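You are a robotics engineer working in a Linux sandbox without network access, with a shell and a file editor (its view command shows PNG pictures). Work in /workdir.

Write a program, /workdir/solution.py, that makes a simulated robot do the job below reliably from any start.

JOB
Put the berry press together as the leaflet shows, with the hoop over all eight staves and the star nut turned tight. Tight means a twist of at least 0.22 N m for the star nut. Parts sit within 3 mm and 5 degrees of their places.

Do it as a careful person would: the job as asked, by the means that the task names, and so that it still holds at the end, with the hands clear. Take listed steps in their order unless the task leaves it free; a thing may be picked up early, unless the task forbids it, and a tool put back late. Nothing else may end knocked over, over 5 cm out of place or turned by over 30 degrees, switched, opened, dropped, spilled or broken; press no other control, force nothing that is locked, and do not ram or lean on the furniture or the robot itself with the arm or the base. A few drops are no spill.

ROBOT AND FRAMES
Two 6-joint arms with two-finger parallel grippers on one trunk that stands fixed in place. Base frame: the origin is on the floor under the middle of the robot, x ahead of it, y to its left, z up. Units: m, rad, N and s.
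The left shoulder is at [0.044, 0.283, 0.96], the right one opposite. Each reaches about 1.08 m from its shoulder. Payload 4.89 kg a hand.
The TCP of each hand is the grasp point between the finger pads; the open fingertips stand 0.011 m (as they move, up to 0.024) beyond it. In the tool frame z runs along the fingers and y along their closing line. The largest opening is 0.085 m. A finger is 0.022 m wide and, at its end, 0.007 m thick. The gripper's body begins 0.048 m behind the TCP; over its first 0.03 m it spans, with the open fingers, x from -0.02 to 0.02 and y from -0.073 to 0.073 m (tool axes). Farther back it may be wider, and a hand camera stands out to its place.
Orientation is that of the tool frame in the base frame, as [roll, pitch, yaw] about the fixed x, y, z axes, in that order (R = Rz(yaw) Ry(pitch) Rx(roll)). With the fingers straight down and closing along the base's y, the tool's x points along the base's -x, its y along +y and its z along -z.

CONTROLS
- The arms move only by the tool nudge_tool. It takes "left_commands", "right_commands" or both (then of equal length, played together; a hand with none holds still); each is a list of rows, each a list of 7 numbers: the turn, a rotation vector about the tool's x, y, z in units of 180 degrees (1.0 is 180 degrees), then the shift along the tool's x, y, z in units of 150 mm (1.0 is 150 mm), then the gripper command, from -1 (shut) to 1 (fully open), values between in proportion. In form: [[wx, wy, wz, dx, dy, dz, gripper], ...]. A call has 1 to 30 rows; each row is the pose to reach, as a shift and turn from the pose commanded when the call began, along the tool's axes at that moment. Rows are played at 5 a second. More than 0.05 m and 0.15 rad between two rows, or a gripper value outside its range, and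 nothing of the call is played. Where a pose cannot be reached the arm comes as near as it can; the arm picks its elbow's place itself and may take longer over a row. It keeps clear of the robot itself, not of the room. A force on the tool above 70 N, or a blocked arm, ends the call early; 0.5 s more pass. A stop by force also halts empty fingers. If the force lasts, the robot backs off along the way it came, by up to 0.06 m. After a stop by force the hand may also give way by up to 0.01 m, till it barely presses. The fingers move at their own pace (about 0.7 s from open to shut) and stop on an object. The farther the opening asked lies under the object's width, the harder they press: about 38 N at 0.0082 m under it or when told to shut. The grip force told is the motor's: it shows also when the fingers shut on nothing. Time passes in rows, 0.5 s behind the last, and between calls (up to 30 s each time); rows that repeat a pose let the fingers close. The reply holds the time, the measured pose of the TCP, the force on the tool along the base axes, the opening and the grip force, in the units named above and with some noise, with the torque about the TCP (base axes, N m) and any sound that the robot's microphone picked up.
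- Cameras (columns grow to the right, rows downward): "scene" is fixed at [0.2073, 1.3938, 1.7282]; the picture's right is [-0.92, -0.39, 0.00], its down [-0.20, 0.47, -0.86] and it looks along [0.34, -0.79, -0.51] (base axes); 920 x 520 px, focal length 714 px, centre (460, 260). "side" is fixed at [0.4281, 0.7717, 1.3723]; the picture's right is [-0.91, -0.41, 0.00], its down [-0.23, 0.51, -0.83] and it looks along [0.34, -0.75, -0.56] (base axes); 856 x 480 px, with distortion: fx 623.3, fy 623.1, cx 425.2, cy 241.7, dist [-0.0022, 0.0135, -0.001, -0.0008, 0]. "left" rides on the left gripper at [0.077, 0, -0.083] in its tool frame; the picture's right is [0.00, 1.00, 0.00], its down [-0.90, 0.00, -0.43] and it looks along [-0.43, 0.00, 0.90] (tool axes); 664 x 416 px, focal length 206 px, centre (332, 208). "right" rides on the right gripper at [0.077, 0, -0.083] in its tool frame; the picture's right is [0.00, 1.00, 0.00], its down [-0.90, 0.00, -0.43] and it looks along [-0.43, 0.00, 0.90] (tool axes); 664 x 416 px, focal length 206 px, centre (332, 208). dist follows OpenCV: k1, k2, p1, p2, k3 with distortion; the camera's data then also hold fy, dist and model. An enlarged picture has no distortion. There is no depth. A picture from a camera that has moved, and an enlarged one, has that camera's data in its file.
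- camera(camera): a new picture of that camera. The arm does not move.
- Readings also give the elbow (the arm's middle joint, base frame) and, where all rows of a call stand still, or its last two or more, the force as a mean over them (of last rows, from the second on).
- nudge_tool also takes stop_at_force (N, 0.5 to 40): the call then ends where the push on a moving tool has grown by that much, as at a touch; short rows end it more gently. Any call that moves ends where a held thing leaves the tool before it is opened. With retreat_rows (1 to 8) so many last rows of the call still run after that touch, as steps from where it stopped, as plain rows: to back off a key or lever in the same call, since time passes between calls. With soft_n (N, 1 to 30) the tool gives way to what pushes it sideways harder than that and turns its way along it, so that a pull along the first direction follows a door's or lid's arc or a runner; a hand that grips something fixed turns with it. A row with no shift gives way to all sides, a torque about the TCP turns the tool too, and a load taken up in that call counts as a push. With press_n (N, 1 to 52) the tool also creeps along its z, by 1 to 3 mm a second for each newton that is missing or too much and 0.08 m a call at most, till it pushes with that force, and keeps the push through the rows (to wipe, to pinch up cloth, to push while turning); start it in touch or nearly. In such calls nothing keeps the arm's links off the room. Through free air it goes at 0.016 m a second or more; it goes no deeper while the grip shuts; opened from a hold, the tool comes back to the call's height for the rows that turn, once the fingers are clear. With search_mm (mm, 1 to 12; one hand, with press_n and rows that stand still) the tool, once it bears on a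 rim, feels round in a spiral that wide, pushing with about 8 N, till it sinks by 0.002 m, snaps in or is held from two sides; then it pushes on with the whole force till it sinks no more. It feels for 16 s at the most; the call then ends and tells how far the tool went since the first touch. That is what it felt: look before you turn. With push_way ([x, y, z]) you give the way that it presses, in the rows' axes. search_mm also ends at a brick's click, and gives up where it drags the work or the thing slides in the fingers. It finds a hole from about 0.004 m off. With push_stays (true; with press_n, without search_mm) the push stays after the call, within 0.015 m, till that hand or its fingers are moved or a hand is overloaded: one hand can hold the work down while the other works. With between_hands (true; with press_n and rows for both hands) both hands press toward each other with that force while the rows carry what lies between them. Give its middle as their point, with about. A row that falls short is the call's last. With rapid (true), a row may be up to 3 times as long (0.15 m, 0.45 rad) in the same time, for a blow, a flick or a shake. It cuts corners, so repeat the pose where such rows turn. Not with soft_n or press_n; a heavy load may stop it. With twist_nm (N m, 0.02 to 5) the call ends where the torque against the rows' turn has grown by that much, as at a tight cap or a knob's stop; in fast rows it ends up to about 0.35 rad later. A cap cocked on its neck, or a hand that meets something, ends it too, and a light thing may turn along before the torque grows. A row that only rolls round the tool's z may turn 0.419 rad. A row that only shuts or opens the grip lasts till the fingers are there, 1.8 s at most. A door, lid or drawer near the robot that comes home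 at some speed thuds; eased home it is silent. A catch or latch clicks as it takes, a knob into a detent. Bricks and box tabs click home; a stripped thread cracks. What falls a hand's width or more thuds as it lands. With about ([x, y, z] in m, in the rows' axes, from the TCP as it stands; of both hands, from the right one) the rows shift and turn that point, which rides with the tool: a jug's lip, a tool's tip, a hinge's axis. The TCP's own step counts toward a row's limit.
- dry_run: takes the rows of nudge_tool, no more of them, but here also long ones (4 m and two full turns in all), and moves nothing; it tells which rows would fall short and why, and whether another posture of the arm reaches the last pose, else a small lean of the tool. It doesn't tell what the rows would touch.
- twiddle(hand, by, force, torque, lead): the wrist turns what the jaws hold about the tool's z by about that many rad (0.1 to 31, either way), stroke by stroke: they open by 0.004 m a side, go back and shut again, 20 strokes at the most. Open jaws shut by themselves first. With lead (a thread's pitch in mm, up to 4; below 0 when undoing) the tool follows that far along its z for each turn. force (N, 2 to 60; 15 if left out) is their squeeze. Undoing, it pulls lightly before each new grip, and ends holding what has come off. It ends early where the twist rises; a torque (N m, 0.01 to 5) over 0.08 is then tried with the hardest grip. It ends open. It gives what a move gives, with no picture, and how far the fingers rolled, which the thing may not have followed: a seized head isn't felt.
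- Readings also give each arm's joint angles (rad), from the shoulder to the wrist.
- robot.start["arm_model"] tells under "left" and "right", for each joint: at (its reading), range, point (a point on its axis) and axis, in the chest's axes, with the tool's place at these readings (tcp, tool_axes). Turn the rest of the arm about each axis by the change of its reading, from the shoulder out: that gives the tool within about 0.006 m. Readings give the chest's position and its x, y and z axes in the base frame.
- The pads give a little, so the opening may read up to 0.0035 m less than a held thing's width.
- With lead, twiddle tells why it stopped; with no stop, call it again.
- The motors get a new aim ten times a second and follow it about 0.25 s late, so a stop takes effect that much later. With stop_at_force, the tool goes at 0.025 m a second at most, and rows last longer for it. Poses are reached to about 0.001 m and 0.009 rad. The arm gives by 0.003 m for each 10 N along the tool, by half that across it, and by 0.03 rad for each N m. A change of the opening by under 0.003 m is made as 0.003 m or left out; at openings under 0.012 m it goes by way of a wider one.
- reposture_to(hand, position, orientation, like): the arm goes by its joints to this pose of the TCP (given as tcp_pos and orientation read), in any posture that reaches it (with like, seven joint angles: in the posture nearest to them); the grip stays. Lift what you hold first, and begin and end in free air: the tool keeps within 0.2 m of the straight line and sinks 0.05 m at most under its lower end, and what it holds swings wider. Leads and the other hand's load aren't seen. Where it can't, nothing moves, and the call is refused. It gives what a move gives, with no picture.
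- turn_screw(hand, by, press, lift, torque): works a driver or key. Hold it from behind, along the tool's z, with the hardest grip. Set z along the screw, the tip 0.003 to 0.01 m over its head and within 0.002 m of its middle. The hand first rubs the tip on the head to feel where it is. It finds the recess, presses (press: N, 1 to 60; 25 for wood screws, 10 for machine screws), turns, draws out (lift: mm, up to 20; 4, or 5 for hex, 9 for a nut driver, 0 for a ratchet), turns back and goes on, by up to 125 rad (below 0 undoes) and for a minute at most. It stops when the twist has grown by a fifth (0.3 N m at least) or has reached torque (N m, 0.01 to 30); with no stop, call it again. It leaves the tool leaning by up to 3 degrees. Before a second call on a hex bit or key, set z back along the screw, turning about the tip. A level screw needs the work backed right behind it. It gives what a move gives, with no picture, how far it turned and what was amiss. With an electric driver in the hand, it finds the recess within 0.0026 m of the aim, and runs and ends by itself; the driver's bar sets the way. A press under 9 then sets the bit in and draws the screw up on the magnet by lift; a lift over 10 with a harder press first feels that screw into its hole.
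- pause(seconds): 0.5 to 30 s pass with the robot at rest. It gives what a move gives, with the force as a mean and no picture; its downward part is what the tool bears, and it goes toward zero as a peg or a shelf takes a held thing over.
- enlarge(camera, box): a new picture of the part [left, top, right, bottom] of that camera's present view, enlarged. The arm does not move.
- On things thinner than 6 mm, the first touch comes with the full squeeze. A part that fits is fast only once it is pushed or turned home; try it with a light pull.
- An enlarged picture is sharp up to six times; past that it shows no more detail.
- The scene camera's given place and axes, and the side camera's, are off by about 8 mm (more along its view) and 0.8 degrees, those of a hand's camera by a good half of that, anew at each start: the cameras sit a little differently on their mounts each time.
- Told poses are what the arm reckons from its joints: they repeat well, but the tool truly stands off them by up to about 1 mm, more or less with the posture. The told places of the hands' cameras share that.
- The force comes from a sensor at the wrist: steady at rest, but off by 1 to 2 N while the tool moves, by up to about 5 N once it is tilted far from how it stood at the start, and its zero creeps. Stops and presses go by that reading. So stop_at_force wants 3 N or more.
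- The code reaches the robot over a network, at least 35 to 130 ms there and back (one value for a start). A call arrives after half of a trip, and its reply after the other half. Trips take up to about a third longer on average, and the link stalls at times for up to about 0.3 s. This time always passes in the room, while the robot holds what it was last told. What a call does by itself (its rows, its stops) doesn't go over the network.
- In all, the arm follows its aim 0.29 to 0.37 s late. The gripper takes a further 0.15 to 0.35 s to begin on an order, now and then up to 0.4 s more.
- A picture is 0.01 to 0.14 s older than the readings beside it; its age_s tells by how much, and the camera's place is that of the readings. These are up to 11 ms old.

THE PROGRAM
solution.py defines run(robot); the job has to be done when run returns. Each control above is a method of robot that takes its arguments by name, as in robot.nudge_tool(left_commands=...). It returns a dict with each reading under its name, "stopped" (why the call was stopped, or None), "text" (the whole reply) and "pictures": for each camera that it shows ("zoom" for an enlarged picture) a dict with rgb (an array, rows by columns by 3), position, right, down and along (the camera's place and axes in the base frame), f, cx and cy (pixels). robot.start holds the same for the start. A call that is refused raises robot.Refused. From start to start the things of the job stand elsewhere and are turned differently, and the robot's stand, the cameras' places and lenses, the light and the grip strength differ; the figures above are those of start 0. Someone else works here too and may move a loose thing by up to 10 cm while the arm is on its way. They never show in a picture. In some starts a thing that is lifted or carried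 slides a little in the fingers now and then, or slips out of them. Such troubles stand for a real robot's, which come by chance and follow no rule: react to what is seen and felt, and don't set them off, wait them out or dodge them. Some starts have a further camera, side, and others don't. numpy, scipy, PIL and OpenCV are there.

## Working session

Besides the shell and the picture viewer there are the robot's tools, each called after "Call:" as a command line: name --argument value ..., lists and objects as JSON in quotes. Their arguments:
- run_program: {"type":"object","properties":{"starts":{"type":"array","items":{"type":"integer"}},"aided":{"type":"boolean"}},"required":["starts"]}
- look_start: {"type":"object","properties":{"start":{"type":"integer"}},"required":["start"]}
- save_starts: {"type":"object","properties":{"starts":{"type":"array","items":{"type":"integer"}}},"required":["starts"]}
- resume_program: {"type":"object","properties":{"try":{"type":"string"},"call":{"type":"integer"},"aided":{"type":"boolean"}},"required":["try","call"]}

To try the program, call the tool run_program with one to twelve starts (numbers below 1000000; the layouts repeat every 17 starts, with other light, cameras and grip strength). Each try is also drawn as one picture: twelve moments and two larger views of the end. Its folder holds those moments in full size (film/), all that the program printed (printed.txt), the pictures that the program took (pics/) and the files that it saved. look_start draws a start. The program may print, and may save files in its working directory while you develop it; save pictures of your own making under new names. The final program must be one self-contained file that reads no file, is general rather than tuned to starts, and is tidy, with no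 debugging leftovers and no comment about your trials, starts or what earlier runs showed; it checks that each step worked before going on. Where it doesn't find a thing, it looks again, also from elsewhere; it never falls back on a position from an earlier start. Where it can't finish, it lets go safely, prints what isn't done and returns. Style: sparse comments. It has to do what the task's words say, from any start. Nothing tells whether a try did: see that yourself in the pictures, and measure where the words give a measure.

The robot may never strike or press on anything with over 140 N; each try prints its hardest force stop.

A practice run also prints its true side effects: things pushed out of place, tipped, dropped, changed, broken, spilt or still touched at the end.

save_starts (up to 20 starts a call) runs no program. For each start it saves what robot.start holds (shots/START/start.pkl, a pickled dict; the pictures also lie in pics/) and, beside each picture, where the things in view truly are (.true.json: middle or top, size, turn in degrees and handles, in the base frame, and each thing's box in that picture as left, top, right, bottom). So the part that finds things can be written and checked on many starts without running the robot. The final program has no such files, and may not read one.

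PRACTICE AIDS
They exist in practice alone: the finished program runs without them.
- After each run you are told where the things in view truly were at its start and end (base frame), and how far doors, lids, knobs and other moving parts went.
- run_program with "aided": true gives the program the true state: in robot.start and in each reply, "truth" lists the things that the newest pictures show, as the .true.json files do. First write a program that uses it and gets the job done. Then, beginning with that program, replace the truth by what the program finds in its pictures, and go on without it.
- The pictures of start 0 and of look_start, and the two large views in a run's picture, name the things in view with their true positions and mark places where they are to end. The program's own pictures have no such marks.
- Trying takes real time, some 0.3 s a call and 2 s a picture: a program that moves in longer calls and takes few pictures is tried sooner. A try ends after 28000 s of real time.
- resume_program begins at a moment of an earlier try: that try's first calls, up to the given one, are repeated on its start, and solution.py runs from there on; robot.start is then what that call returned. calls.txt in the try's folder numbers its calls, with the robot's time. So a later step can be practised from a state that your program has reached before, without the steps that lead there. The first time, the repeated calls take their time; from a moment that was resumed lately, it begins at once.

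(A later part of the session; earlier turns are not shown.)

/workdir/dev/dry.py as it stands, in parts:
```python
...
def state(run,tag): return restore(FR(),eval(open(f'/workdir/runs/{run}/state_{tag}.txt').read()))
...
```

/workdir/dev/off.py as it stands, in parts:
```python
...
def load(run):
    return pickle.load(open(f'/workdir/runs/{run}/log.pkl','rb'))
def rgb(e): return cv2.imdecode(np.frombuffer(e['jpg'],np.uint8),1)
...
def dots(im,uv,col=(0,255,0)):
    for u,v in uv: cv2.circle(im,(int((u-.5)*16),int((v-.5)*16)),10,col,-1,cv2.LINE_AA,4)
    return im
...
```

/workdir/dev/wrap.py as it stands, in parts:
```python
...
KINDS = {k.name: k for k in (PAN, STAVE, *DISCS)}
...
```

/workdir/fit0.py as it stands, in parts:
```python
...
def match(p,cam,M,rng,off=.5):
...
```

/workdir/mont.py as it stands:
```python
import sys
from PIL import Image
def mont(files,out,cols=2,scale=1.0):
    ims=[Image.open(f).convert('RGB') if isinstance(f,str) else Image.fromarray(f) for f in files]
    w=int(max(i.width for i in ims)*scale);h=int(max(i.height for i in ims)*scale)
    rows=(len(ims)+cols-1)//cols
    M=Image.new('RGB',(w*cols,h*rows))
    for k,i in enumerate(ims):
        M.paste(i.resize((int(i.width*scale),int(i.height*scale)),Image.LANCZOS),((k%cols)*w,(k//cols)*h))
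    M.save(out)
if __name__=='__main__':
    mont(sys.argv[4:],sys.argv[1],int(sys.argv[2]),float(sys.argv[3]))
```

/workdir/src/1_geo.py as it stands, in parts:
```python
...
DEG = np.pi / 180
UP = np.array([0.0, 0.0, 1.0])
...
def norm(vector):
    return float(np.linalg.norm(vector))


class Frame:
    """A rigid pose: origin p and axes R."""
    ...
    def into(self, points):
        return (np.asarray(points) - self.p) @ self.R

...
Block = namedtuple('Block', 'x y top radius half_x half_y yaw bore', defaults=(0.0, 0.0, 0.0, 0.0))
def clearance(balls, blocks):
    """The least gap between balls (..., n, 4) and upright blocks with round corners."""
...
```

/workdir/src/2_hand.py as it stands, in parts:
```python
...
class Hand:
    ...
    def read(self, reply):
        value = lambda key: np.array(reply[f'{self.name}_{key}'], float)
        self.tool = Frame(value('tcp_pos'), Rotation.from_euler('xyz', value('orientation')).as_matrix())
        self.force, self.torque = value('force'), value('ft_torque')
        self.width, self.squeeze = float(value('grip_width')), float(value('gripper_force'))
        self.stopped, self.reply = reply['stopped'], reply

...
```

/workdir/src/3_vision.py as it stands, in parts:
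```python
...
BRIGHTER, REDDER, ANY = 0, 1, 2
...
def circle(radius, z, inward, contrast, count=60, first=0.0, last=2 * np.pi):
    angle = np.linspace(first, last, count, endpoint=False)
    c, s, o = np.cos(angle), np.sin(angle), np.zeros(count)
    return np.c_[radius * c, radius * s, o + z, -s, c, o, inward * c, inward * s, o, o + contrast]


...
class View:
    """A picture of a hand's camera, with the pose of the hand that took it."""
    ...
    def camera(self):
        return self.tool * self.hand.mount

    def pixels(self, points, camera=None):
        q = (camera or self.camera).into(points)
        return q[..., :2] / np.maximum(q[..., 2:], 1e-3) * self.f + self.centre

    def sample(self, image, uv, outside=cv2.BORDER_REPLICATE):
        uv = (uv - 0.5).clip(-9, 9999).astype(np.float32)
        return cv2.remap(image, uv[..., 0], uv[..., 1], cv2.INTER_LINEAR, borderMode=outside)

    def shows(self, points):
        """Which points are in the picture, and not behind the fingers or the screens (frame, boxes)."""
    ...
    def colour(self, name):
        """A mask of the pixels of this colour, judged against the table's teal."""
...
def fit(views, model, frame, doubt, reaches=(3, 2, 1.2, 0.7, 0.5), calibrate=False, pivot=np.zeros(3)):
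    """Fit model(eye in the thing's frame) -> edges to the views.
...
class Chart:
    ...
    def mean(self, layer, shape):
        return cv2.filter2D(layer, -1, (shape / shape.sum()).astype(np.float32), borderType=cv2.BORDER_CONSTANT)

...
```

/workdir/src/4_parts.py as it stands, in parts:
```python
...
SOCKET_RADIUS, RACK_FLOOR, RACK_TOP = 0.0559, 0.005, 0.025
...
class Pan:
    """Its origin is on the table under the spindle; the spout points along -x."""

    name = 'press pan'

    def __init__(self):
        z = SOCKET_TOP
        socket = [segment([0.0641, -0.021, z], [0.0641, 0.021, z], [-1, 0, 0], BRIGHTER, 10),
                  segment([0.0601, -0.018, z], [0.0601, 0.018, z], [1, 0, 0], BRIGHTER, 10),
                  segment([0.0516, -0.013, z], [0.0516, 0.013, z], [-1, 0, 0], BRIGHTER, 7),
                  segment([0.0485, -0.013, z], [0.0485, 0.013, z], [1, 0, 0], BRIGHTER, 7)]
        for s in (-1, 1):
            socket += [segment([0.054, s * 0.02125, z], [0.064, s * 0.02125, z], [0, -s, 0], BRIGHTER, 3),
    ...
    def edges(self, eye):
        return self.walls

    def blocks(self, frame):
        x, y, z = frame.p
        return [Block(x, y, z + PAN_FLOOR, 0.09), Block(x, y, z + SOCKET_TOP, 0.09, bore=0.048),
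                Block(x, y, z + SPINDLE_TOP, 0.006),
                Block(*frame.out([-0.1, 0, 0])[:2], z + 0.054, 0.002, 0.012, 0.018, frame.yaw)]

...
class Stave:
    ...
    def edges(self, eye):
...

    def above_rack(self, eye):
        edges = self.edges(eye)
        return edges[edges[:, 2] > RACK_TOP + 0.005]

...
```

```bash
cd /workdir; cat dev/dry.py dev/off.py dev/dropper.py dev/t_data.py; ls runs | tail -40; nproc; free -g
```

```text
# offline: planning + routing through the whole job from a saved state (no pictures, no contact)
exec(open('/workdir/dev/off.py').read().split("if __name__")[0])
import time
src=open('/workdir/dev/wrap.py').read()
exec(src[src.index('KINDS ='):src.index('CALLS = [0]')]); CALLS=[0]
exec(src[src.index('def pack('):src.index('TRACE =')])
def trace(*a): pass
class FR:
    start={'left_tcp_pos':0}
def fake_read(self,reply):
    self.tool=self.aim; self.width=self.opening; self.stopped=None; self.force=self.torque=np.zeros(3)
Hand.read=fake_read
def fake_send(self,frames,**o):
    self.aim=frames[-1]; self.read(None); self.rows=getattr(self,'rows',0)+len(frames)
    if self.held is not None or self.opening==0: self.width=getattr(self,'hw',0)
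    return True
Hand.send=fake_send
def state(run,tag): return restore(FR(),eval(open(f'/workdir/runs/{run}/state_{tag}.txt').read()))
def lean(h): return round(np.arccos(-h.R[2,2])/DEG)
import glob, pickle, sys, numpy as np, cv2
sys.path.insert(0,'/workdir')
from mont import mont
exec(''.join(open(f).read() for f in sorted(glob.glob('/workdir/src/[0-9]*.py'))))
def f3(v,k=1e3): return np.round(np.asarray(v)*k,1).tolist()
class FH:
    def __init__(s,e): s.name=e['hand']; s.mount=Frame(*e['mount']); s.teal=e['teal']; s.held=None
def load(run):
    return pickle.load(open(f'/workdir/runs/{run}/log.pkl','rb'))
def rgb(e): return cv2.imdecode(np.frombuffer(e['jpg'],np.uint8),1)
def view(e,h=None):
    h=h or FH(e); h.tool=Frame(*e['tool']); h.width=e['width']
    return View(dict(rgb=rgb(e),f=e['f'],cx=e['cx'],cy=e['cy']),h)
def dots(im,uv,col=(0,255,0)):
    for u,v in uv: cv2.circle(im,(int((u-.5)*16),int((v-.5)*16)),10,col,-1,cv2.LINE_AA,4)
    return im
def show(L,ns,out='/tmp/m.png',cols=3,scale=.8,which=-1,over=True):
    ims=[]
    for n in ns:
        e=L[n]; im=rgb(e).copy()
        if e['fits'] and over:
            for f in ([e['fits'][which]] if which is not None else e['fits']): dots(im,f['uv'])
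        cv2.putText(im,f"{n} {e['caller']} {[round(f['q'],2) for f in e['fits']][-4:]}",(4,16),0,.55,(255,255,0),1,cv2.LINE_AA)
        ims.append(cv2.resize(im,(664,int(im.shape[0]*664/im.shape[1])),interpolation=cv2.INTER_AREA))
    mont(ims,out,cols,scale)
if __name__=='__main__':
    L=load(sys.argv[1]); ns=eval(sys.argv[2]); show(L,ns,cols=int(sys.argv[3]) if len(sys.argv)>3 else 3,scale=float(sys.argv[4]) if len(sys.argv)>4 else .8,over=len(sys.argv)<6)
# dev: forced drops at a random moment of the carry
DROP = dict(at=None)
_send2 = Hand.send
def _dropping_send(self, frames, **o):
    if self.held is None or DROP['at'] is None or 'search_mm' in o or sys._getframe(1).f_code.co_name == 'jaws': return _send2(self, frames, **o)
    if DROP['at'] >= len(frames):
        DROP['at'] -= len(frames); return _send2(self, frames, **o)
    k, DROP['at'] = DROP['at'], None
    frames = frames[:k + 3]
    rows = [[*(rotvec(self.aim.R.T @ f.R) / np.pi).tolist(), *(self.aim.into(f.p) / 0.15).tolist(), -1 if i < k else min(1, 2 * (self.width + 0.012) / OPEN - 1)] for i, f in enumerate(frames)]
    self.read(self.robot.nudge_tool(**{self.name + '_commands': rows + rows[-1:] * 3})); self.aim = self.tool
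    trace('DROP', self.held.kind.name, 'from', f3((frames[k] * self.grip).p), 'width', f3(self.width))
    self.jaws(0)
    return False
Hand.send = _dropping_send
def run(robot):
    c = begin(robot)
    rng = np.random.default_rng(int(robot.start['left_tcp_pos'][0] * 1e4 + robot.start['right_tcp_pos'][2] * 1e7))
    steps = [(DRAIN, None)] + [(STAVE, k) for k in (7, 0, 1, 6, 2, 5, 3, 4)] + [(k, None) for k in (HOOP, PLATE, BLOCK, BLOCK, COLLAR, NUT)]
    staves = set(rng.choice(range(1, 9), 3, replace=False).tolist()); count = 0
    names = {'hoop': 'basket hoop'}
    try:
        c.survey()
        for n, (kind, socket) in enumerate(steps):
            trace('STEP', n, kind.name, socket)
            for again in range(3):
                DROP['at'] = int(rng.integers(3, 32)) if again < (2 if kind in (PLATE, NUT) else 1) and (kind is not STAVE or n in staves) else None
                if kind is NUT and again == 2: break
                try:
                    c.attempt(kind, socket); break
                except Lost as lost:
                    thing = lost.thing; hand = min(c.hands, key=lambda h: norm(h.tool.p - thing.frame.p))
                    c.things.remove(thing); hand.opening = OPEN; guess = np.r_[thing.frame.p[:2], c.table]
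                    first = len(LOG); cand = []
                    for off in ([0, 0, 0], [-.1, 0, 0], [0, .2, 0], [0, -.2, 0]):
                        if c.vantage(hand, guess + off, 0, 20, 0.38):
                            hand.look()
                            cand = [np.array(t.get('centre', t.get('middle'))) for t in LOG[-1]['truth'] if t['name'] == names.get(kind.name, kind.name)]
                            cand = [p for p in cand if all(norm(p - o.frame.out([0, 0, o.kind.height / 2])) > 0.008 for o in c.things if o.kind is kind)]
                            cand = [p for p in cand if all(norm(p - o) > 0.008 for o in getattr(c, 'gone', []))]
                            if cand: break
                    if not cand: print(n, kind.name, 'not seen'); break
                    p = cand[0]; save_state(c, f'd{count}')
                    for side in (0, 60, -60):
                        if c.vantage(hand, p, side, 25, 0.28): hand.look(corners(p, [0.08, 0.08, 0.05]))
                    rel = p - c.pan.frame.p
                    print(count, kind.name, list(range(first, len(LOG))), 'from', f3(thing.frame.p - c.pan.frame.p, 1e2), 'to', f3(rel, 1e2)); count += 1
                    if kind is not STAVE and abs(rel[2] - kind.height / 2) < 0.0025 and norm(rel[:2]) > 0.1 + kind.radius:
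                        thing.frame = upright([*p[:2], c.table]); c.things.append(thing); continue
                    if kind is not STAVE and norm(rel[:2]) < 0.004:
                        thing.frame, thing.seated = upright(p - kind.height / 2 * UP), True; c.things.append(thing); break
                    c.gone = getattr(c, 'gone', []) + [p]; c.fixtures.append(Block(*p[:2], p[2] + 0.01, 0.02))
                    c.confirm = lambda hand, thing, seat: setattr(thing, 'seated', True) or setattr(thing, 'frame', c.pan.frame * seat) or True
                    break
                except Trouble as t:
                    print(n, t)
                    for h in c.hands:
                        if h.held: c.release(h)
                    break
    except Exception:
        traceback.print_exc(file=sys.stdout, limit=-2)
    dump()
008_start0
008_start2
008_start9
009_start0
010_start0
011_start0
012_start0
013_start0
014_start0
015_start0
016_start1
016_start10
016_start11
016_start12
016_start2
016_start3
016_start4
016_start5
016_start6
016_start7
016_start8
016_start9
017_start1
017_start10
017_start13
017_start14
017_start15
017_start16
017_start18
017_start19
017_start2
017_start20
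017_start21
017_start6
018_start0
018_start1
018_start3
018_start4
018_start6
018_start9
2
               total        used        free      shared  buff/cache   available
Mem:               3           0           3           0           0           3
Swap:              0           0           0
```

View /workdir/start0/pics/000_side.png

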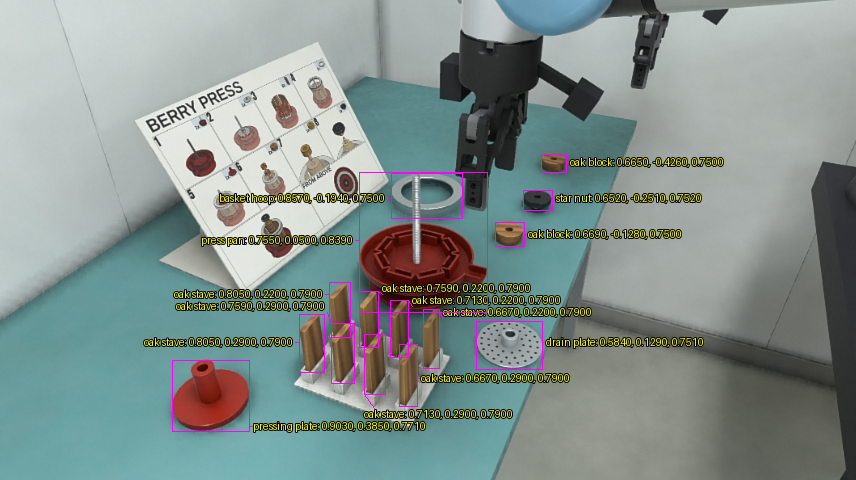

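```bash
cd /workdir && for r in runs/018_*; do echo == $r; grep -E "^[0-9]+ " $r/printed.txt | cut -c1-150; done; python3 dev/off.py 018_start1 "[41,42,43,52,53,54,60,61,62,79,80,81]" 3 0.7 no
```

```text
== runs/018_start0
0 drain plate [21, 22, 23, 24] from [-3.6, 1.6, 23.1] to [-11.8, 5.8, 1.1]
1 oak stave [29, 30, 31, 32] from [-9.8, 23.1, 8.8] to [-9.9, 29.2, 3.2]
2 oak stave [36, 37, 38, 39] from [4.0, 4.0, 6.2] to [4.0, 4.0, 8.5]
6 no hand can bring the oak stave to its place
8 no hand can bring the oak stave to its place
3 hoop [68, 69, 70, 71] from [0.0, 0.1, 17.6] to [-0.2, 0.2, 12.3]
10 no hand can bring the pressing plate to its place
11 no hand can bring the oak block to its place
12 no hand can bring the oak block to its place
13 no hand can bring the thrust collar to its place
14 no hand can bring the star nut to its place
== runs/018_start1
0 drain plate [21, 22, 23, 24] from [-3.0, 27.1, 23.1] to [-3.8, 33.7, 1.0]
1 oak stave [40, 41, 42, 43] from [3.4, 12.3, 10.7] to [-3.2, 8.7, 1.0]
2 oak stave [51, 52, 53, 54] from [-4.7, -1.7, 8.5] to [-3.5, 11.2, 1.0]
3 oak stave [59, 60, 61, 62] from [-3.1, 10.4, 7.0] to [-7.3, 15.3, 2.1]
4 hoop [66, 67, 68, 69] from [1.7, -26.3, 15.1] to [2.2, -27.0, 1.1]
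5 pressing plate [78, 79, 80, 81] from [0.0, 0.0, 23.1] to [3.6, 4.2, 16.4]
11 no hand can bring the oak block to its place
12 no hand can bring the oak block to its place
13 no hand can bring the thrust collar to its place
14 no hand can bring the star nut to its place
== runs/018_start3
0 drain plate [21, 22, 23, 24] from [-11.4, 33.7, 23.2] to [-12.5, 37.3, 1.1]
1 oak stave [32, 33, 34, 35] from [4.4, 16.6, 12.1] to [-6.7, 38.2, 0.4]
2 oak stave [40, 41, 42, 43] from [-9.9, 23.9, 3.5] to [-9.9, 24.0, 5.1]
8 the oak stave could not be put in its place
3 hoop [70, 71, 72, 73] from [3.3, -24.7, 23.1] to [6.5, -34.2, 1.9]
4 pressing plate [77, 78, 79, 80] from [2.6, 27.5, 23.1] to [3.4, 34.3, 3.2]
5 pressing plate [84, 85, 86, 87] from [2.7, 26.7, 23.1] to [3.1, 37.1, 3.2]
6 oak block [100, 101, 102, 103] from [-18.5, -32.0, 23.1] to [-18.9, -31.5, 1.0]
7 oak block [116, 117, 118, 119] from [-5.1, -18.1, 23.0] to [-0.0, 0.1, 17.2]
13 no hand can bring the thrust collar to its place
8 star nut [125, 126, 127, 128] from [1.6, -43.1, 23.1] to [40.2, -44.6, 1.2]
14 the star nut could not be put in its place
== runs/018_start4
0 drain plate [21, 22, 23, 24] from [-4.5, 15.0, 23.2] to [-6.7, 22.1, 10.6]
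1 oak stave [38, 39, 40, 41] from [-4.3, 8.9, 7.3] to [-5.4, 10.9, 4.6]
6 the oak stave could not be put in its place
7 the oak stave could not be put in its place
8 the oak stave could not be put in its place
9 the left hand cannot get out of the way
10 the left hand cannot get out of the way
11 the left hand cannot get out of the way
12 the left hand cannot get out of the way
13 the left hand cannot get out of the way
14 the left hand cannot get out of the way
== runs/018_start6
0 drain plate [21, 22, 23, 24] from [-5.3, 40.6, 14.0] to [-5.1, 40.7, 1.0]
1 oak stave [32, 33, 34, 35] from [-14.9, 20.1, 10.4] to [-13.4, 20.9, 4.5]
2 oak stave [49, 50, 51, 52] from [-6.1, 8.8, 7.6] to [-16.9, 18.0, 0.4]
3 oak stave [54, 55, 56, 57] from [-4.7, 6.6, 7.4] to [-7.8, 20.1, 2.0]
4 hoop [66, 67, 68, 69] from [-0.0, 0.0, 12.8] to [-0.1, 0.8, 13.0]
10 no hand can bring the pressing plate to its place
11 no hand can bring the oak block to its place
12 no hand can bring the oak block to its place
13 no hand can bring the thrust collar to its place
14 no hand can bring the star nut to its place
== runs/018_start9
0 drain plate [21, 22, 23, 24] from [-9.8, 43.9, 23.1] to [-9.8, 43.9, 1.2]
1 oak stave [32, 33, 34, 35] from [-1.0, 0.3, 24.8] to [13.6, 5.1, 0.3]
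2 oak stave [49, 50, 51, 52] from [-6.4, 1.2, 7.5] to [-11.2, 7.3, 0.3]
3 oak stave [54, 55, 56, 57] from [-4.5, 7.5, 7.4] to [-8.9, 11.7, 0.8]
4 hoop [64, 65, 66, 67] from [-0.0, 0.0, 21.1] to [0.1, 0.4, 12.3]
5 pressing plate [71, 72, 73, 74] from [0.1, -0.0, 23.1] to [2.4, 5.4, 18.7]
11 no hand can bring the oak block to its place
12 no hand can bring the oak block to its place
13 no hand can bring the thrust collar to its place
14 no hand can bring the star nut to its place
```

View /tmp/m.png

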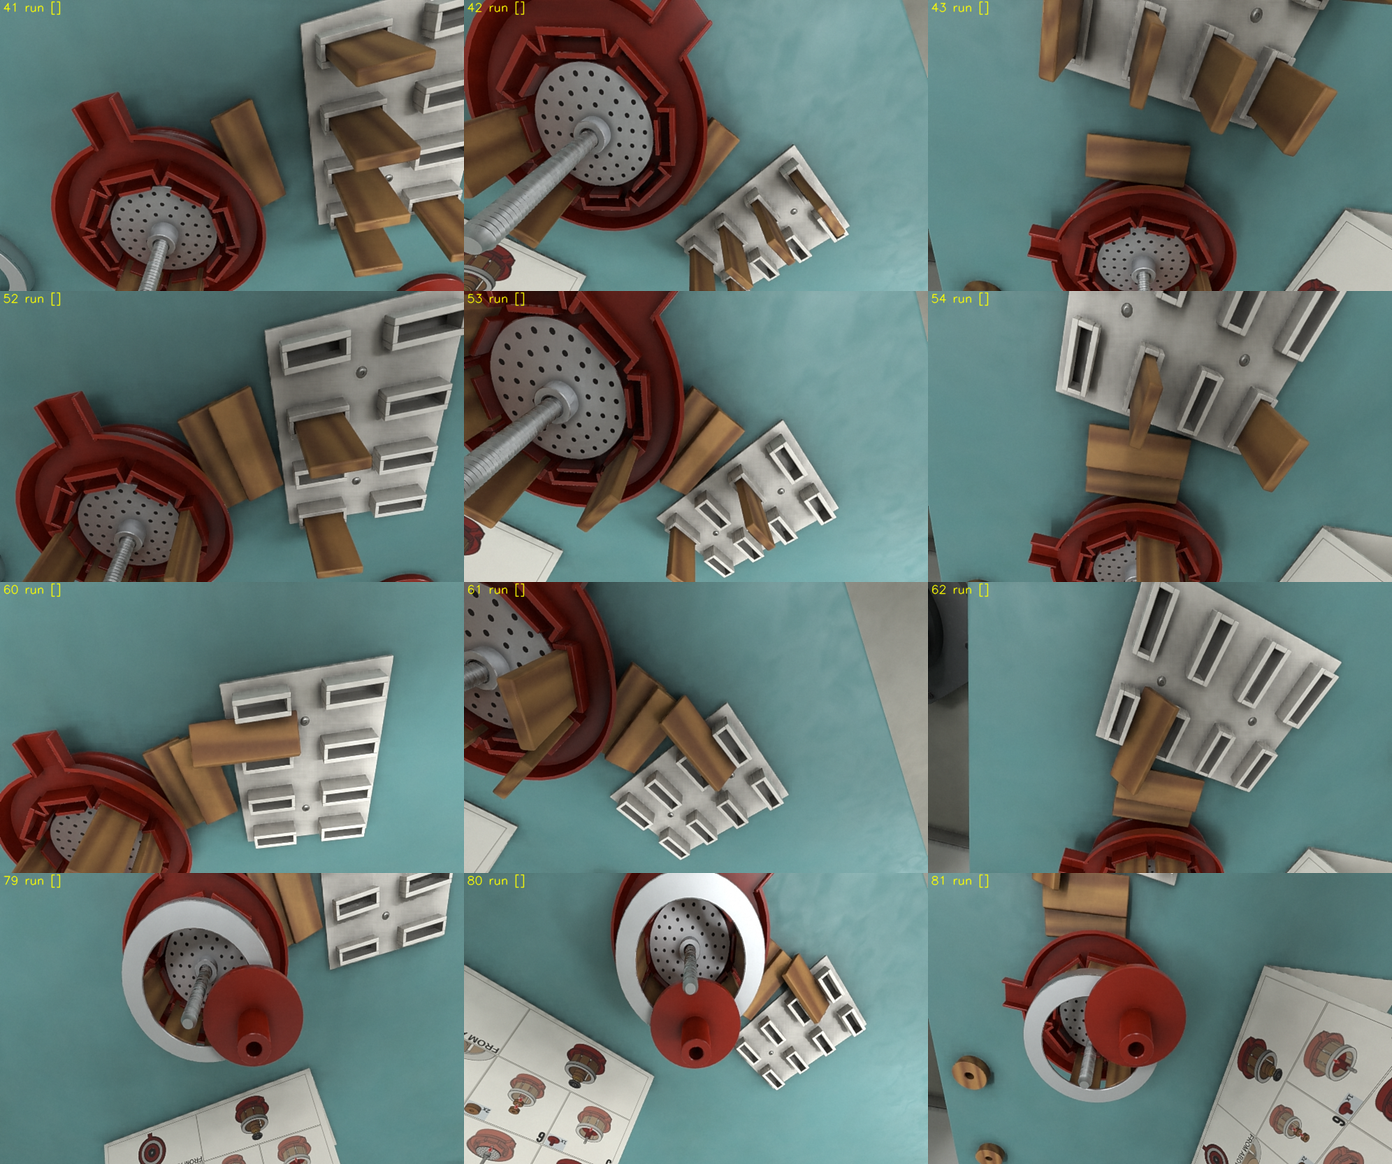

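```bash
cd /workdir && cat > /tmp/a.py <<'EOF'
exec(open('/workdir/dev/dry.py').read())
L=load('018_start1')
for t in L[41]['truth']:
    if t['name'] in('oak stave','press pan') or 'rack' in t['name']: print({k:(np.round(v,3).tolist() if not isinstance(v,(str,dict)) else v) for k,v in t.items()})
print({t['name'] for t in L[40]['truth']})
c=state('018_start1','d1')
for b in c.fixtures: print(np.round(b,3).tolist())
EOF
python3 /tmp/a.py | cut -c1-260; python3 dev/off.py 018_start3 "[70,71,72,125,126,127]" 3 0.7 no
```

```text
{'name': 'oak stave', 'centre': [0.756, 0.01, 0.825], 'size': [0.036, 0.008, 0.09], 'yaw': 45.0, 'tilt': 0, 'foot_top_z': [0.78, 0.87]}
{'name': 'oak stave', 'centre': [0.772, 0.05, 0.825], 'size': [0.036, 0.008, 0.09], 'yaw': -90.0, 'tilt': 0, 'foot_top_z': [0.78, 0.87]}
{'name': 'oak stave', 'centre': [0.684, 0.137, 0.749], 'size': [0.036, 0.008, 0.09], 'yaw': 99.0, 'tilt': 90, 'foot_top_z': [0.74, 0.758]}
{'name': 'oak stave', 'centre': [0.755, 0.29, 0.79], 'size': [0.036, 0.008, 0.09], 'yaw': -90.0, 'tilt': 0, 'foot_top_z': [0.745, 0.835]}
{'name': 'oak stave', 'centre': [0.617, 0.22, 0.79], 'size': [0.036, 0.008, 0.09], 'yaw': -90.0, 'tilt': 0, 'foot_top_z': [0.745, 0.835]}
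{'name': 'oak stave', 'centre': [0.663, 0.22, 0.79], 'size': [0.036, 0.008, 0.09], 'yaw': -90.0, 'tilt': 0, 'foot_top_z': [0.745, 0.835]}
{'name': 'oak stave', 'centre': [0.709, 0.22, 0.79], 'size': [0.036, 0.008, 0.09], 'yaw': -90.0, 'tilt': 0, 'foot_top_z': [0.745, 0.835]}
{'name': 'oak stave', 'centre': [0.755, 0.22, 0.79], 'size': [0.036, 0.008, 0.09], 'yaw': -90.0, 'tilt': 0, 'foot_top_z': [0.745, 0.835]}
{'name': 'press pan', 'centre': [0.705, 0.05, 0.839], 'size': [0.179, 0.202, 0.198], 'yaw': -90.0, 'tilt': 0, 'foot_top_z': [0.74, 0.938]}
{'drain plate', 'thrust collar', 'pressing plate', 'star nut', 'oak block', 'basket hoop', 'press pan', 'oak stave'}
[0.0, 0.0, 0.741, 9.0, 0.0, 0.0, 0.0, 0.0]
[1.032, -0.048, 0.789, 0.0, 0.1, 0.215, 0.175, 0.0]
[1.056, -0.044, 0.836, 0.0, 0.1, 0.215, 0.175, 0.0]
[1.081, -0.039, 0.883, 0.0, 0.1, 0.215, 0.175, 0.0]
[1.105, -0.035, 0.93, 0.0, 0.1, 0.215, 0.175, 0.0]
[1.13, -0.031, 0.977, 0.0, 0.1, 0.215, 0.175, 0.0]
[1.155, -0.026, 1.024, 0.0, 0.1, 0.215, 0.175, 0.0]
[0.616, 0.22, 0.764, 0.005, 0.004, 0.018, 0.014, 0.0]
[0.616, 0.29, 0.764, 0.005, 0.004, 0.018, 0.004, 0.0]
[0.662, 0.22, 0.764, 0.005, 0.004, 0.018, 0.003, 0.0]
[0.662, 0.29, 0.764, 0.005, 0.004, 0.018, -0.004, 0.0]
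[0.708, 0.29, 0.764, 0.005, 0.004, 0.018, -0.006, 0.0]
[0.708, 0.22, 0.764, 0.005, 0.004, 0.018, 0.01, 0.0]
[0.754, 0.22, 0.764, 0.005, 0.004, 0.018, 0.015, 0.0]
[0.754, 0.29, 0.764, 0.005, 0.004, 0.018, 0.005, 0.0]
```

View /tmp/m.png

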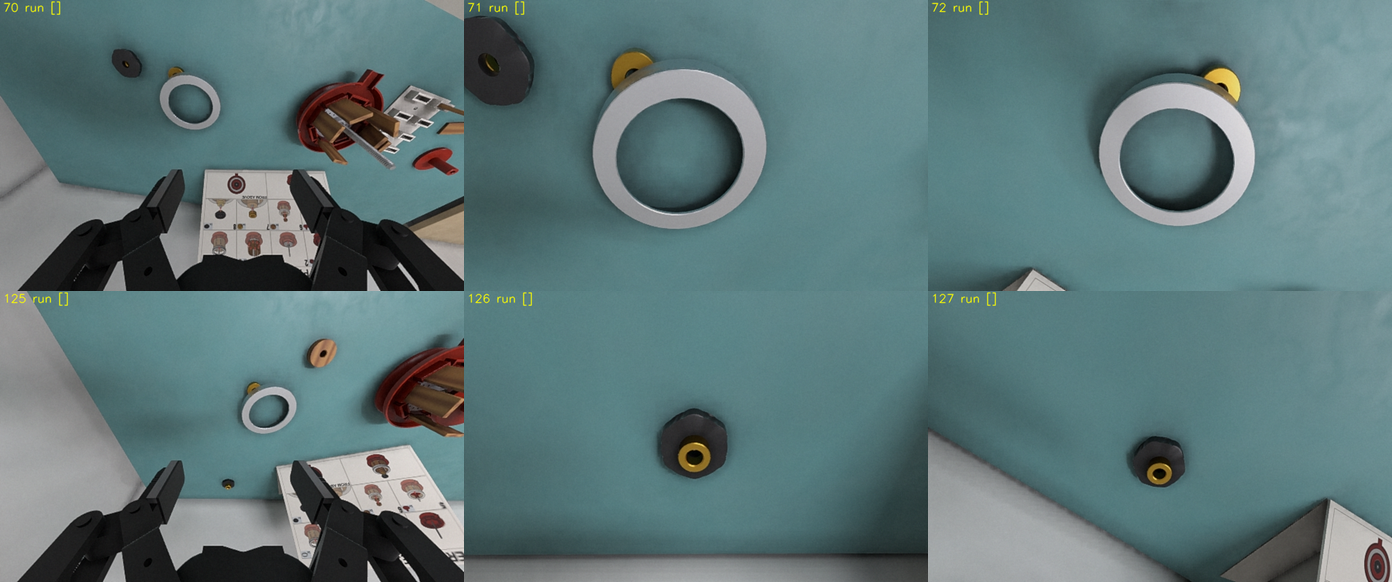

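```bash
cd /workdir && cp -r src /tmp/src_ctx3 && python3 - <<'EOF'
import re
p='/workdir/src/4_parts.py'; s=open(p).read()
s=s.replace('''    def above_rack(self, eye):''','''    def skin(self):
        """Patches of the surface: middle, and normal times area."""
        counts, patches = np.array([2, 6, 12]), []
        for cell in itertools.product(*map(range, counts)):
            middle = ((np.array(cell) * 2 + 1) / counts - 1) * self.half
            size = 2 * self.half / counts
            for k, sign in itertools.product(range(3), (-1, 1)):
                if sign * middle[k] + size[k] > self.half[k]:
                    out = sign * np.eye(3)[k]
                    patches.append(np.r_[middle + out * size / 2 + self.half * UP, out * size.prod() / size])
        return np.array(patches)

    def above_rack(self, eye):''')
s=s.replace('''    def blocks(self, frame):
        return [Block(*frame.p[:2], frame.p[2] + top''','''    def skin(self):
        """Patches of the surface: middle, and normal times area."""
        profile = np.array([(self.bore, 0), *((r, z) for r, *levels in self.tiers for z in levels),
                            (self.bore, self.height)])
        size, patches = self.radius / 4 if self.bore < 0.02 else 0.009, []
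        for a, b in zip(profile, profile[1:]):
            rings = max(1, round(norm(b - a) / size * 1.5))
            for radius, z in a + (b - a) * (np.arange(rings)[:, None] + 0.5) / rings:
                ring = circle(radius, z, 1, ANY, int(2 * np.pi * radius / size) + 1)
                normal = (b - a)[1] * ring[:, 6:9] - (b - a)[0] * UP
                patches.append(np.c_[ring[:, :3], normal / rings * 2 * np.pi * radius / len(ring)])
        return np.vstack(patches)

    def blocks(self, frame):
        return [Block(*frame.p[:2], frame.p[2] + top''')
s=s.replace("    name = 'press pan'\n","    name, colour = 'press pan', 'red'\n")
open(p,'w').write(s)
EOF
cat > /tmp/ev.py <<'EOF'
exec(open('/workdir/dev/dry.py').read())
class Evidence:
    """What views show of a colour that the known things, as blocks, do not account for."""

    def __init__(self, views, colour, blocks, alike):
        self.maps = []
        for view in views:
            size, eye = tuple(view.size.tolist()), view.camera.p
            rays = view.rays(4)
            depth = np.full(rays.shape[:2] + (1,), 0.05)
            for _ in range(25):
                ends = np.concatenate([eye + depth * rays, 0 * depth], -1)[..., None, :]
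                depth += clearance(ends, blocks)[..., None]
            ends = ends.astype(np.float32)
            known, same = (cv2.resize(cv2.dilate((clearance(ends, group) < 0.004).astype(np.float32), np.ones((3, 3))), size)
                           for group in (blocks[1:], alike))
            own, bare = view.colour(colour), view.colour('table')
            over = np.zeros_like(own)
            solid = cv2.erode(bare, np.ones((5, 5)))
            if solid.any():
                cv2.fillConvexPoly(over, cv2.convexHull(cv2.findNonZero(solid)), 1)
            value = own * (1.0 - 0.95 * same) - (1 - own) * np.maximum(bare, known * 0.7)
            value = cv2.GaussianBlur(value * np.maximum(over, known) * view.unhidden(), (0, 0), 0.004 * view.f)
            self.maps.append((view, value, cv2.resize(depth.astype(np.float32), size)))

    def at(self, points):
        """For each view, the evidence at the points (n, m, 3)."""
        for view, value, depth in self.maps:
            uv, ray = view.pixels(points), view.camera.p - points
            far = np.linalg.norm(ray, axis=-1)
            yield view.sample(value, uv, cv2.BORDER_CONSTANT) * (far < view.sample(depth, uv) + 0.006), ray / far[..., None]

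    def support(self, skin, places, axes, floor):
        """The area over which the views bear out a surface in these poses."""
        points, normals = (np.einsum('nij,mj->nmi', axes, part) for part in (skin[:, :3], skin[:, 3:]))
        points += places[:, None]
        area = np.mean([(value * (normals * ray).sum(-1).clip(0)).sum(1) for value, ray in self.at(points)], 0)
        low = points[..., 2].min(1) - floor
        return area / np.linalg.norm(skin[:, 3:], axis=1).sum() * 4 + np.minimum(50 * low, -0.5 * low)

    def spots(self, centre, half, size):
        steps = np.arange(-half, half, 0.006)
        grid = np.stack(np.meshgrid(steps, steps, np.arange(0.003, 0.22, 0.006), indexing='ij'), -1) + centre
        values = [v for v, _ in self.at(grid.reshape(len(steps), -1, 3))]
        volume = (np.mean(values, 0) + np.min(values, 0)).clip(0).reshape(grid.shape[:3])
        from scipy.ndimage import gaussian_filter
        volume, found = gaussian_filter(volume, size / 0.012, mode='nearest'), []
        for _ in range(3):
            found.append((volume.max(), grid.reshape(-1, 3)[volume.argmax()]))
            volume[np.linalg.norm(grid - found[-1][1], axis=-1) < 0.08] = 0
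        return found

    def poses(self, kind, centre, floor, dice):
        middle = kind.height / 2 * UP
        skin = kind.skin() - np.r_[middle, 0, 0, 0]
        count = 4000
        places = centre + dice.normal(0, 0.02, (count, 3))
        turns = Rotation.from_quat(dice.normal(0, 1, (count, 4)))
        for keep, spread in ((300, 0.01), (200, 0.007), (120, 0.005), (80, 0.004), (60, .003), (40, 0.002), (30, 0.0015), (30, 0.001), (12, 0)):
            score = self.support(skin, places, turns.as_matrix(), floor)
            if spread == 0.01:
                best = np.argsort(-score)[:keep]
            else:
                best = score.reshape(-1, tries).argmax(1) + tries * np.arange(len(score) // tries)
                best = best[np.argsort(-score[best])[:keep]]
            places, turns, score = places[best], turns[best], score[best]
            if not spread: break
            tries = count // keep
            noise = dice.normal(0, spread, (keep, tries, 6)); noise[:, 0] = 0
            noise = noise.reshape(-1, 6)
            places = places.repeat(tries, 0) + noise[:, :3]
            turns = Rotation.from_rotvec(noise[:, 3:] / 0.025) * turns[np.arange(keep).repeat(tries)]
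        return [(s, Frame(p, R) * Frame(-middle)) for s, p, R in zip(score, places, turns.as_matrix())]

def rays(self, step):
    rows, columns = np.mgrid[step / 2:self.size[1]:step, step / 2:self.size[0]:step]
    rays = np.stack([columns - self.centre[0], rows - self.centre[1], np.full(rows.shape, self.f)], -1) @ self.camera.R.T
    return rays / np.linalg.norm(rays, axis=-1, keepdims=True)
def unhidden(self):
    rays = self.rays(4)
    free = self.shows(self.camera.p + 0.25 * rays.reshape(-1, 3)).reshape(rays.shape[:2])
    return cv2.erode(cv2.resize(free.astype(np.float32), tuple(self.size.tolist())), np.ones((3, 3)))
View.rays, View.unhidden = rays, unhidden
import re
def cases():
    for run in sorted(glob.glob('/workdir/runs/018_*')):
        run=run.split('/')[-1]; L=load(run)
        for line in open(f'/workdir/runs/{run}/printed.txt'):
            m=re.match(r'(\d+) ([a-z ]+) (\[.*?\]) from (\[.*?\]) to (\[.*?\])',line)
            if m:
                c=state(run,'d'+m[1]); c.fixtures=c.fixtures[:15]
                p=c.pan.frame.p+np.array(eval(m[5]))/100
                name={'hoop':'basket hoop'}.get(m[2],m[2]); ns=eval(m[3])
                t=min([t for n in ns for t in L[n]['truth'] if t['name']==name],key=lambda t:norm(t['centre']-p))
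                yield run,m[1],L,ns,c,KINDS[m[2]],c.pan.frame.p+np.array(eval(m[4]))/100,t
if __name__=='__main__':
  ims=[]
  for run,k,L,ns,c,kind,src,t in cases():
    if len(sys.argv)>1 and not re.search(sys.argv[1],run+' '+kind.name): continue
    t0=time.time()
    views=[view(L[n]) for n in ns[-3:]]
    pockets=c.fixtures[7:]; mid=np.mean([b[:2] for b in pockets],0)
    rack=[Block(*mid,c.table+RACK_FLOOR,0,0.095,0.066,pockets[0].yaw)]
    blocks=c.blocks()+rack
    alike=[b for o in c.things if o.kind.colour==kind.colour for b in o.blocks()]+(c.fixtures[1:]+rack if kind.colour in('pale','black') else [])
    ev=Evidence(views,kind.colour,blocks,alike); t1=time.time()
    spots=ev.spots(np.r_[t['centre'][:2],c.table],0.15,0.03); t2=time.time()
    poses=ev.poses(kind,spots[0][1],c.table,np.random.default_rng(0)); t3=time.time()
    mid=kind.height/2*UP
    for v in views: v.screens=[(o.frame,o.kind.boxes) for o in c.things[1:] if norm(o.frame.p-poses[0][1].p)<.25]
    fits=[fit(views,kind.edges,f,[.003]*3+[.1,.1,.1 if kind.symmetry<36 else 0],(4,2.5,1.5,1,.7),pivot=mid) for s,f in poses]
    sup=ev.support(kind.skin(),np.array([f.p for f,q in fits]),np.array([f.R for f,q in fits]),c.table)
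    i=int(np.argmax([q+s for (f,q),s in zip(fits,sup)])); f,q=fits[i]
    print(run[4:],k,kind.name[:9],'spot %.2f %.2f'%(spots[0][0],spots[1][0]),round(norm(spots[0][1]-t['centre'])*1e3),'| sup %.2f'%poses[0][0],round(norm(poses[0][1].out(mid)-t['centre'])*1e3),
          '| #',i,'q %.2f s %.2f'%(q,sup[i]),'err',round(norm(f.out(mid)-t['centre'])*1e3,1),'tilt',round(f.tilt/DEG),t['tilt'],'t %.0f %.0f %.0f %.0f'%(t1-t0,t2-t1,t3-t2,time.time()-t3),flush=True)
    v=views[0]; e=kind.edges(f.into(v.camera.p)); im=dots(rgb(L[ns[-3]]).copy(),v.pixels(f.out(e[:,:3]))); ims.append(cv2.resize(im[:,im.shape[1]//5:-im.shape[1]//5],(300,312),interpolation=cv2.INTER_AREA))
  mont(ims,'/tmp/m.png',6,.8)
EOF
python3 /tmp/ev.py 'start[01]'
```

```text
start0 0 drain pla spot 1.58 0.13 21 | sup 1.40 4 | # 1 q 0.63 s 1.39 err 1.2 tilt 0 0 t 1 0 3 1
start0 1 oak stave spot 0.74 0.29 32 | sup 0.65 1 | # 3 q 0.88 s 0.65 err 0.4 tilt 112 111 t 1 0 3 1
start0 2 oak stave spot 0.51 0.06 20 | sup 0.41 1 | # 9 q 0.82 s 0.40 err 0.8 tilt 180 0 t 1 0 3 1
start0 3 hoop spot 1.01 0.72 133 | sup 0.19 60 | # 10 q 0.25 s 0.15 err 84.7 tilt 96 0 t 1 0 6 1
start1 0 drain pla spot 1.53 0.24 19 | sup 1.53 2 | # 10 q 0.69 s 1.45 err 1.2 tilt 0 0 t 1 0 3 1
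start1 1 oak stave spot 0.93 0.07 25 | sup 0.96 5 | # 2 q 0.46 s 0.95 err 4.8 tilt 91 90 t 1 0 3 1
start1 2 oak stave spot 1.54 0.20 22 | sup 1.40 6 | # 2 q 0.50 s 1.36 err 2.9 tilt 90 90 t 1 0 3 1
start1 3 oak stave spot 1.78 1.05 57 | sup 1.45 63 | # 8 q 0.58 s 1.42 err 58.3 tilt 90 90 t 1 0 3 1
start1 4 hoop spot 0.73 0.69 60 | sup 1.05 2 | # 8 q 0.68 s 1.05 err 0.4 tilt 0 0 t 1 0 5 1
start1 5 pressing  spot 1.21 0.47 14 | sup 0.88 5 | # 0 q 0.87 s 0.86 err 2.2 tilt 0 0 t 1 0 3 1
```

```bash
cd /workdir && sed -i 's/places = centre + dice.normal(0, 0.02, (count, 3))/places = centre + dice.normal(0, 0.012 + 0.4 * np.linalg.norm(skin[:, :3], axis=1).max(), (count, 3))/' /tmp/ev.py && python3 /tmp/ev.py 'start[3469]|hoop'
```

```text
start0 3 hoop spot 1.01 0.72 133 | sup 0.87 1 | # 1 q 0.77 s 0.83 err 0.7 tilt 1 0 t 1 0 5 1
start1 4 hoop spot 0.73 0.69 60 | sup 1.04 2 | # 7 q 0.67 s 1.05 err 0.4 tilt 0 0 t 1 0 5 1
start3 0 drain pla spot 1.59 0.22 21 | sup 1.58 1 | # 5 q 0.70 s 1.56 err 0.9 tilt 0 0 t 1 0 3 1
start3 1 oak stave spot 1.46 0.12 1 | sup 1.41 2 | # 9 q 0.78 s 1.37 err 1.1 tilt 90 90 t 1 0 3 0
start3 2 oak stave spot 1.48 0.56 155 | sup 1.23 151 | # 8 q 0.81 s 1.17 err 153.6 tilt 90 0 t 1 0 3 0
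start3 3 hoop spot 0.68 0.67 56 | sup 1.01 3 | # 1 q 0.76 s 0.99 err 1.7 tilt 6 7 t 1 0 6 1
start3 4 pressing  spot 1.97 0.61 29 | sup 1.29 2 | # 6 q 0.84 s 1.24 err 1.8 tilt 0 0 t 1 0 3 1
start3 5 pressing  spot 1.97 0.62 29 | sup 1.29 2 | # 11 q 0.72 s 1.24 err 1.5 tilt 0 0 t 1 0 3 1
start3 6 oak block spot 1.41 0.03 7 | sup 1.08 1 | # 8 q 0.88 s 1.05 err 0.5 tilt 179 0 t 1 0 4 1
start3 7 oak block spot 0.42 0.19 208 | sup 0.34 158 | # 9 q 0.33 s 0.32 err 155.9 tilt 29 2 t 1 0 4 0
start3 8 star nut spot 0.65 0.01 15 | sup 0.60 1 | # 3 q 0.74 s 0.52 err 1.3 tilt 179 180 t 1 0 3 1
start4 0 drain pla spot 0.39 0.07 24 | sup 0.51 17 | # 9 q 0.76 s 0.50 err 0.3 tilt 0 0 t 1 0 2 0
start4 1 oak stave spot 0.47 0.05 5 | sup 0.52 1 | # 9 q 0.86 s 0.51 err 0.8 tilt 180 0 t 1 0 3 1
start6 0 drain pla spot 1.57 0.18 19 | sup 1.56 2 | # 8 q 0.68 s 1.52 err 0.4 tilt 0 0 t 1 0 2 1
start6 1 oak stave spot 0.47 0.03 6 | sup 0.50 1 | # 2 q 0.81 s 0.42 err 1.7 tilt 0 0 t 1 0 3 0
start6 2 oak stave spot 1.41 0.74 1 | sup 1.41 1 | # 10 q 0.75 s 1.35 err 1.0 tilt 90 90 t 1 0 3 0
start6 3 oak stave spot 1.24 1.02 81 | sup 1.22 94 | # 4 q 0.73 s 1.16 err 95.1 tilt 90 90 t 1 0 3 0
start6 4 hoop spot 0.62 0.47 65 | sup 0.73 3 | # 9 q 0.81 s 0.72 err 1.0 tilt 8 8 t 1 0 5 1
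start9 0 drain pla spot 1.59 0.26 20 | sup 1.58 2 | # 8 q 0.69 s 1.57 err 1.3 tilt 0 0 t 1 0 2 1
start9 1 oak stave spot 1.40 0.15 8 | sup 1.40 3 | # 0 q 0.76 s 1.33 err 1.5 tilt 90 90 t 1 0 3 1
start9 2 oak stave spot 1.38 0.04 0 | sup 1.40 1 | # 9 q 0.74 s 1.37 err 0.8 tilt 90 90 t 1 0 3 0
start9 3 oak stave spot 1.65 0.66 25 | sup 1.42 3 | # 8 q 0.81 s 1.39 err 1.4 tilt 95 85 t 1 0 3 0
start9 4 hoop spot 0.55 0.41 57 | sup 0.78 4 | # 5 q 0.72 s 0.75 err 1.5 tilt 1 0 t 1 0 5 0
start9 5 pressing  spot 1.08 0.33 41 | sup 0.67 4 | # 1 q 0.64 s 0.65 err 1.3 tilt 45 46 t 1 0 3 1
```

View /tmp/m.png

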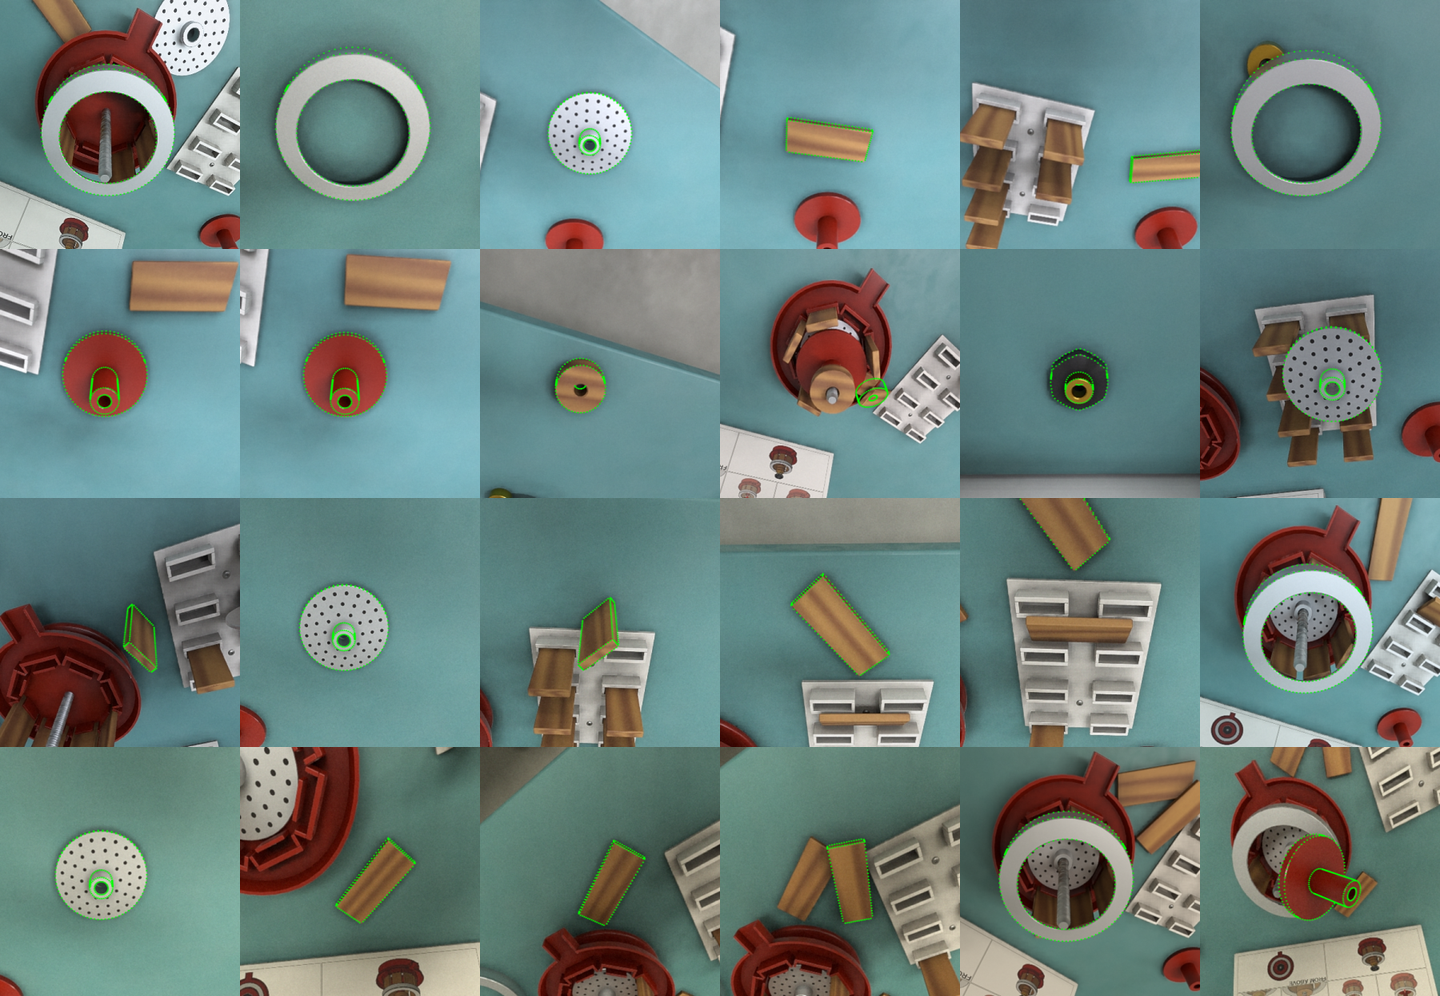

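```bash
cd /workdir && grep -h "left the tool" runs/01[5-7]*/trace.txt | sed -E 's/err .* w / w /' | cut -c1-330; grep -h "measure_pan" runs/017*/trace.txt | grep -o "q [0-9.]*" | awk 'NR%2==0{print $2}' | sort | head -8 | tr '\n' ' '; grep -h "fit screw_down" runs/017*/trace.txt | grep -o "q [0-9.]*" | sort | head -3 | tr '\n' ' '
```

```text
280 r attempt/set_part t 482.1 n 19 at [612.6, -369.5, 908.9]  w 0.0  stopped in row 4 (right hand): the held thing left the tool; the commanded pose is now the measured one NOT OK 
49 l attempt/set_part t 86.1 n 19 at [754.4, 502.6, 944.7]  w 0.0  stopped in row 5 (left hand): the held thing left the tool; the commanded pose is now the measured one NOT OK 
200 r attempt/set_part t 350.1 n 17 at [727.3, -128.1, 998.1]  w 0.0  stopped in row 11 (right hand): the held thing left the tool; the commanded pose is now the measured one NOT OK heard: thud
47 l set_part/pick t 80.8 n 5 at [678.7, 413.9, 801.1]  w 0.0  stopped in row 5 (left hand): the held thing left the tool; the commanded pose is now the measured one NOT OK 
48 l set_part/pick t 83.6 n 5 at [659.9, 474.0, 802.7]  w 0.0  stopped in row 5 (left hand): the held thing left the tool; the commanded pose is now the measured one NOT OK 
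0.73 0.74 0.75 0.77 0.77 0.78 0.79 0.79 q 0.57 q 0.61 q 0.64 
```

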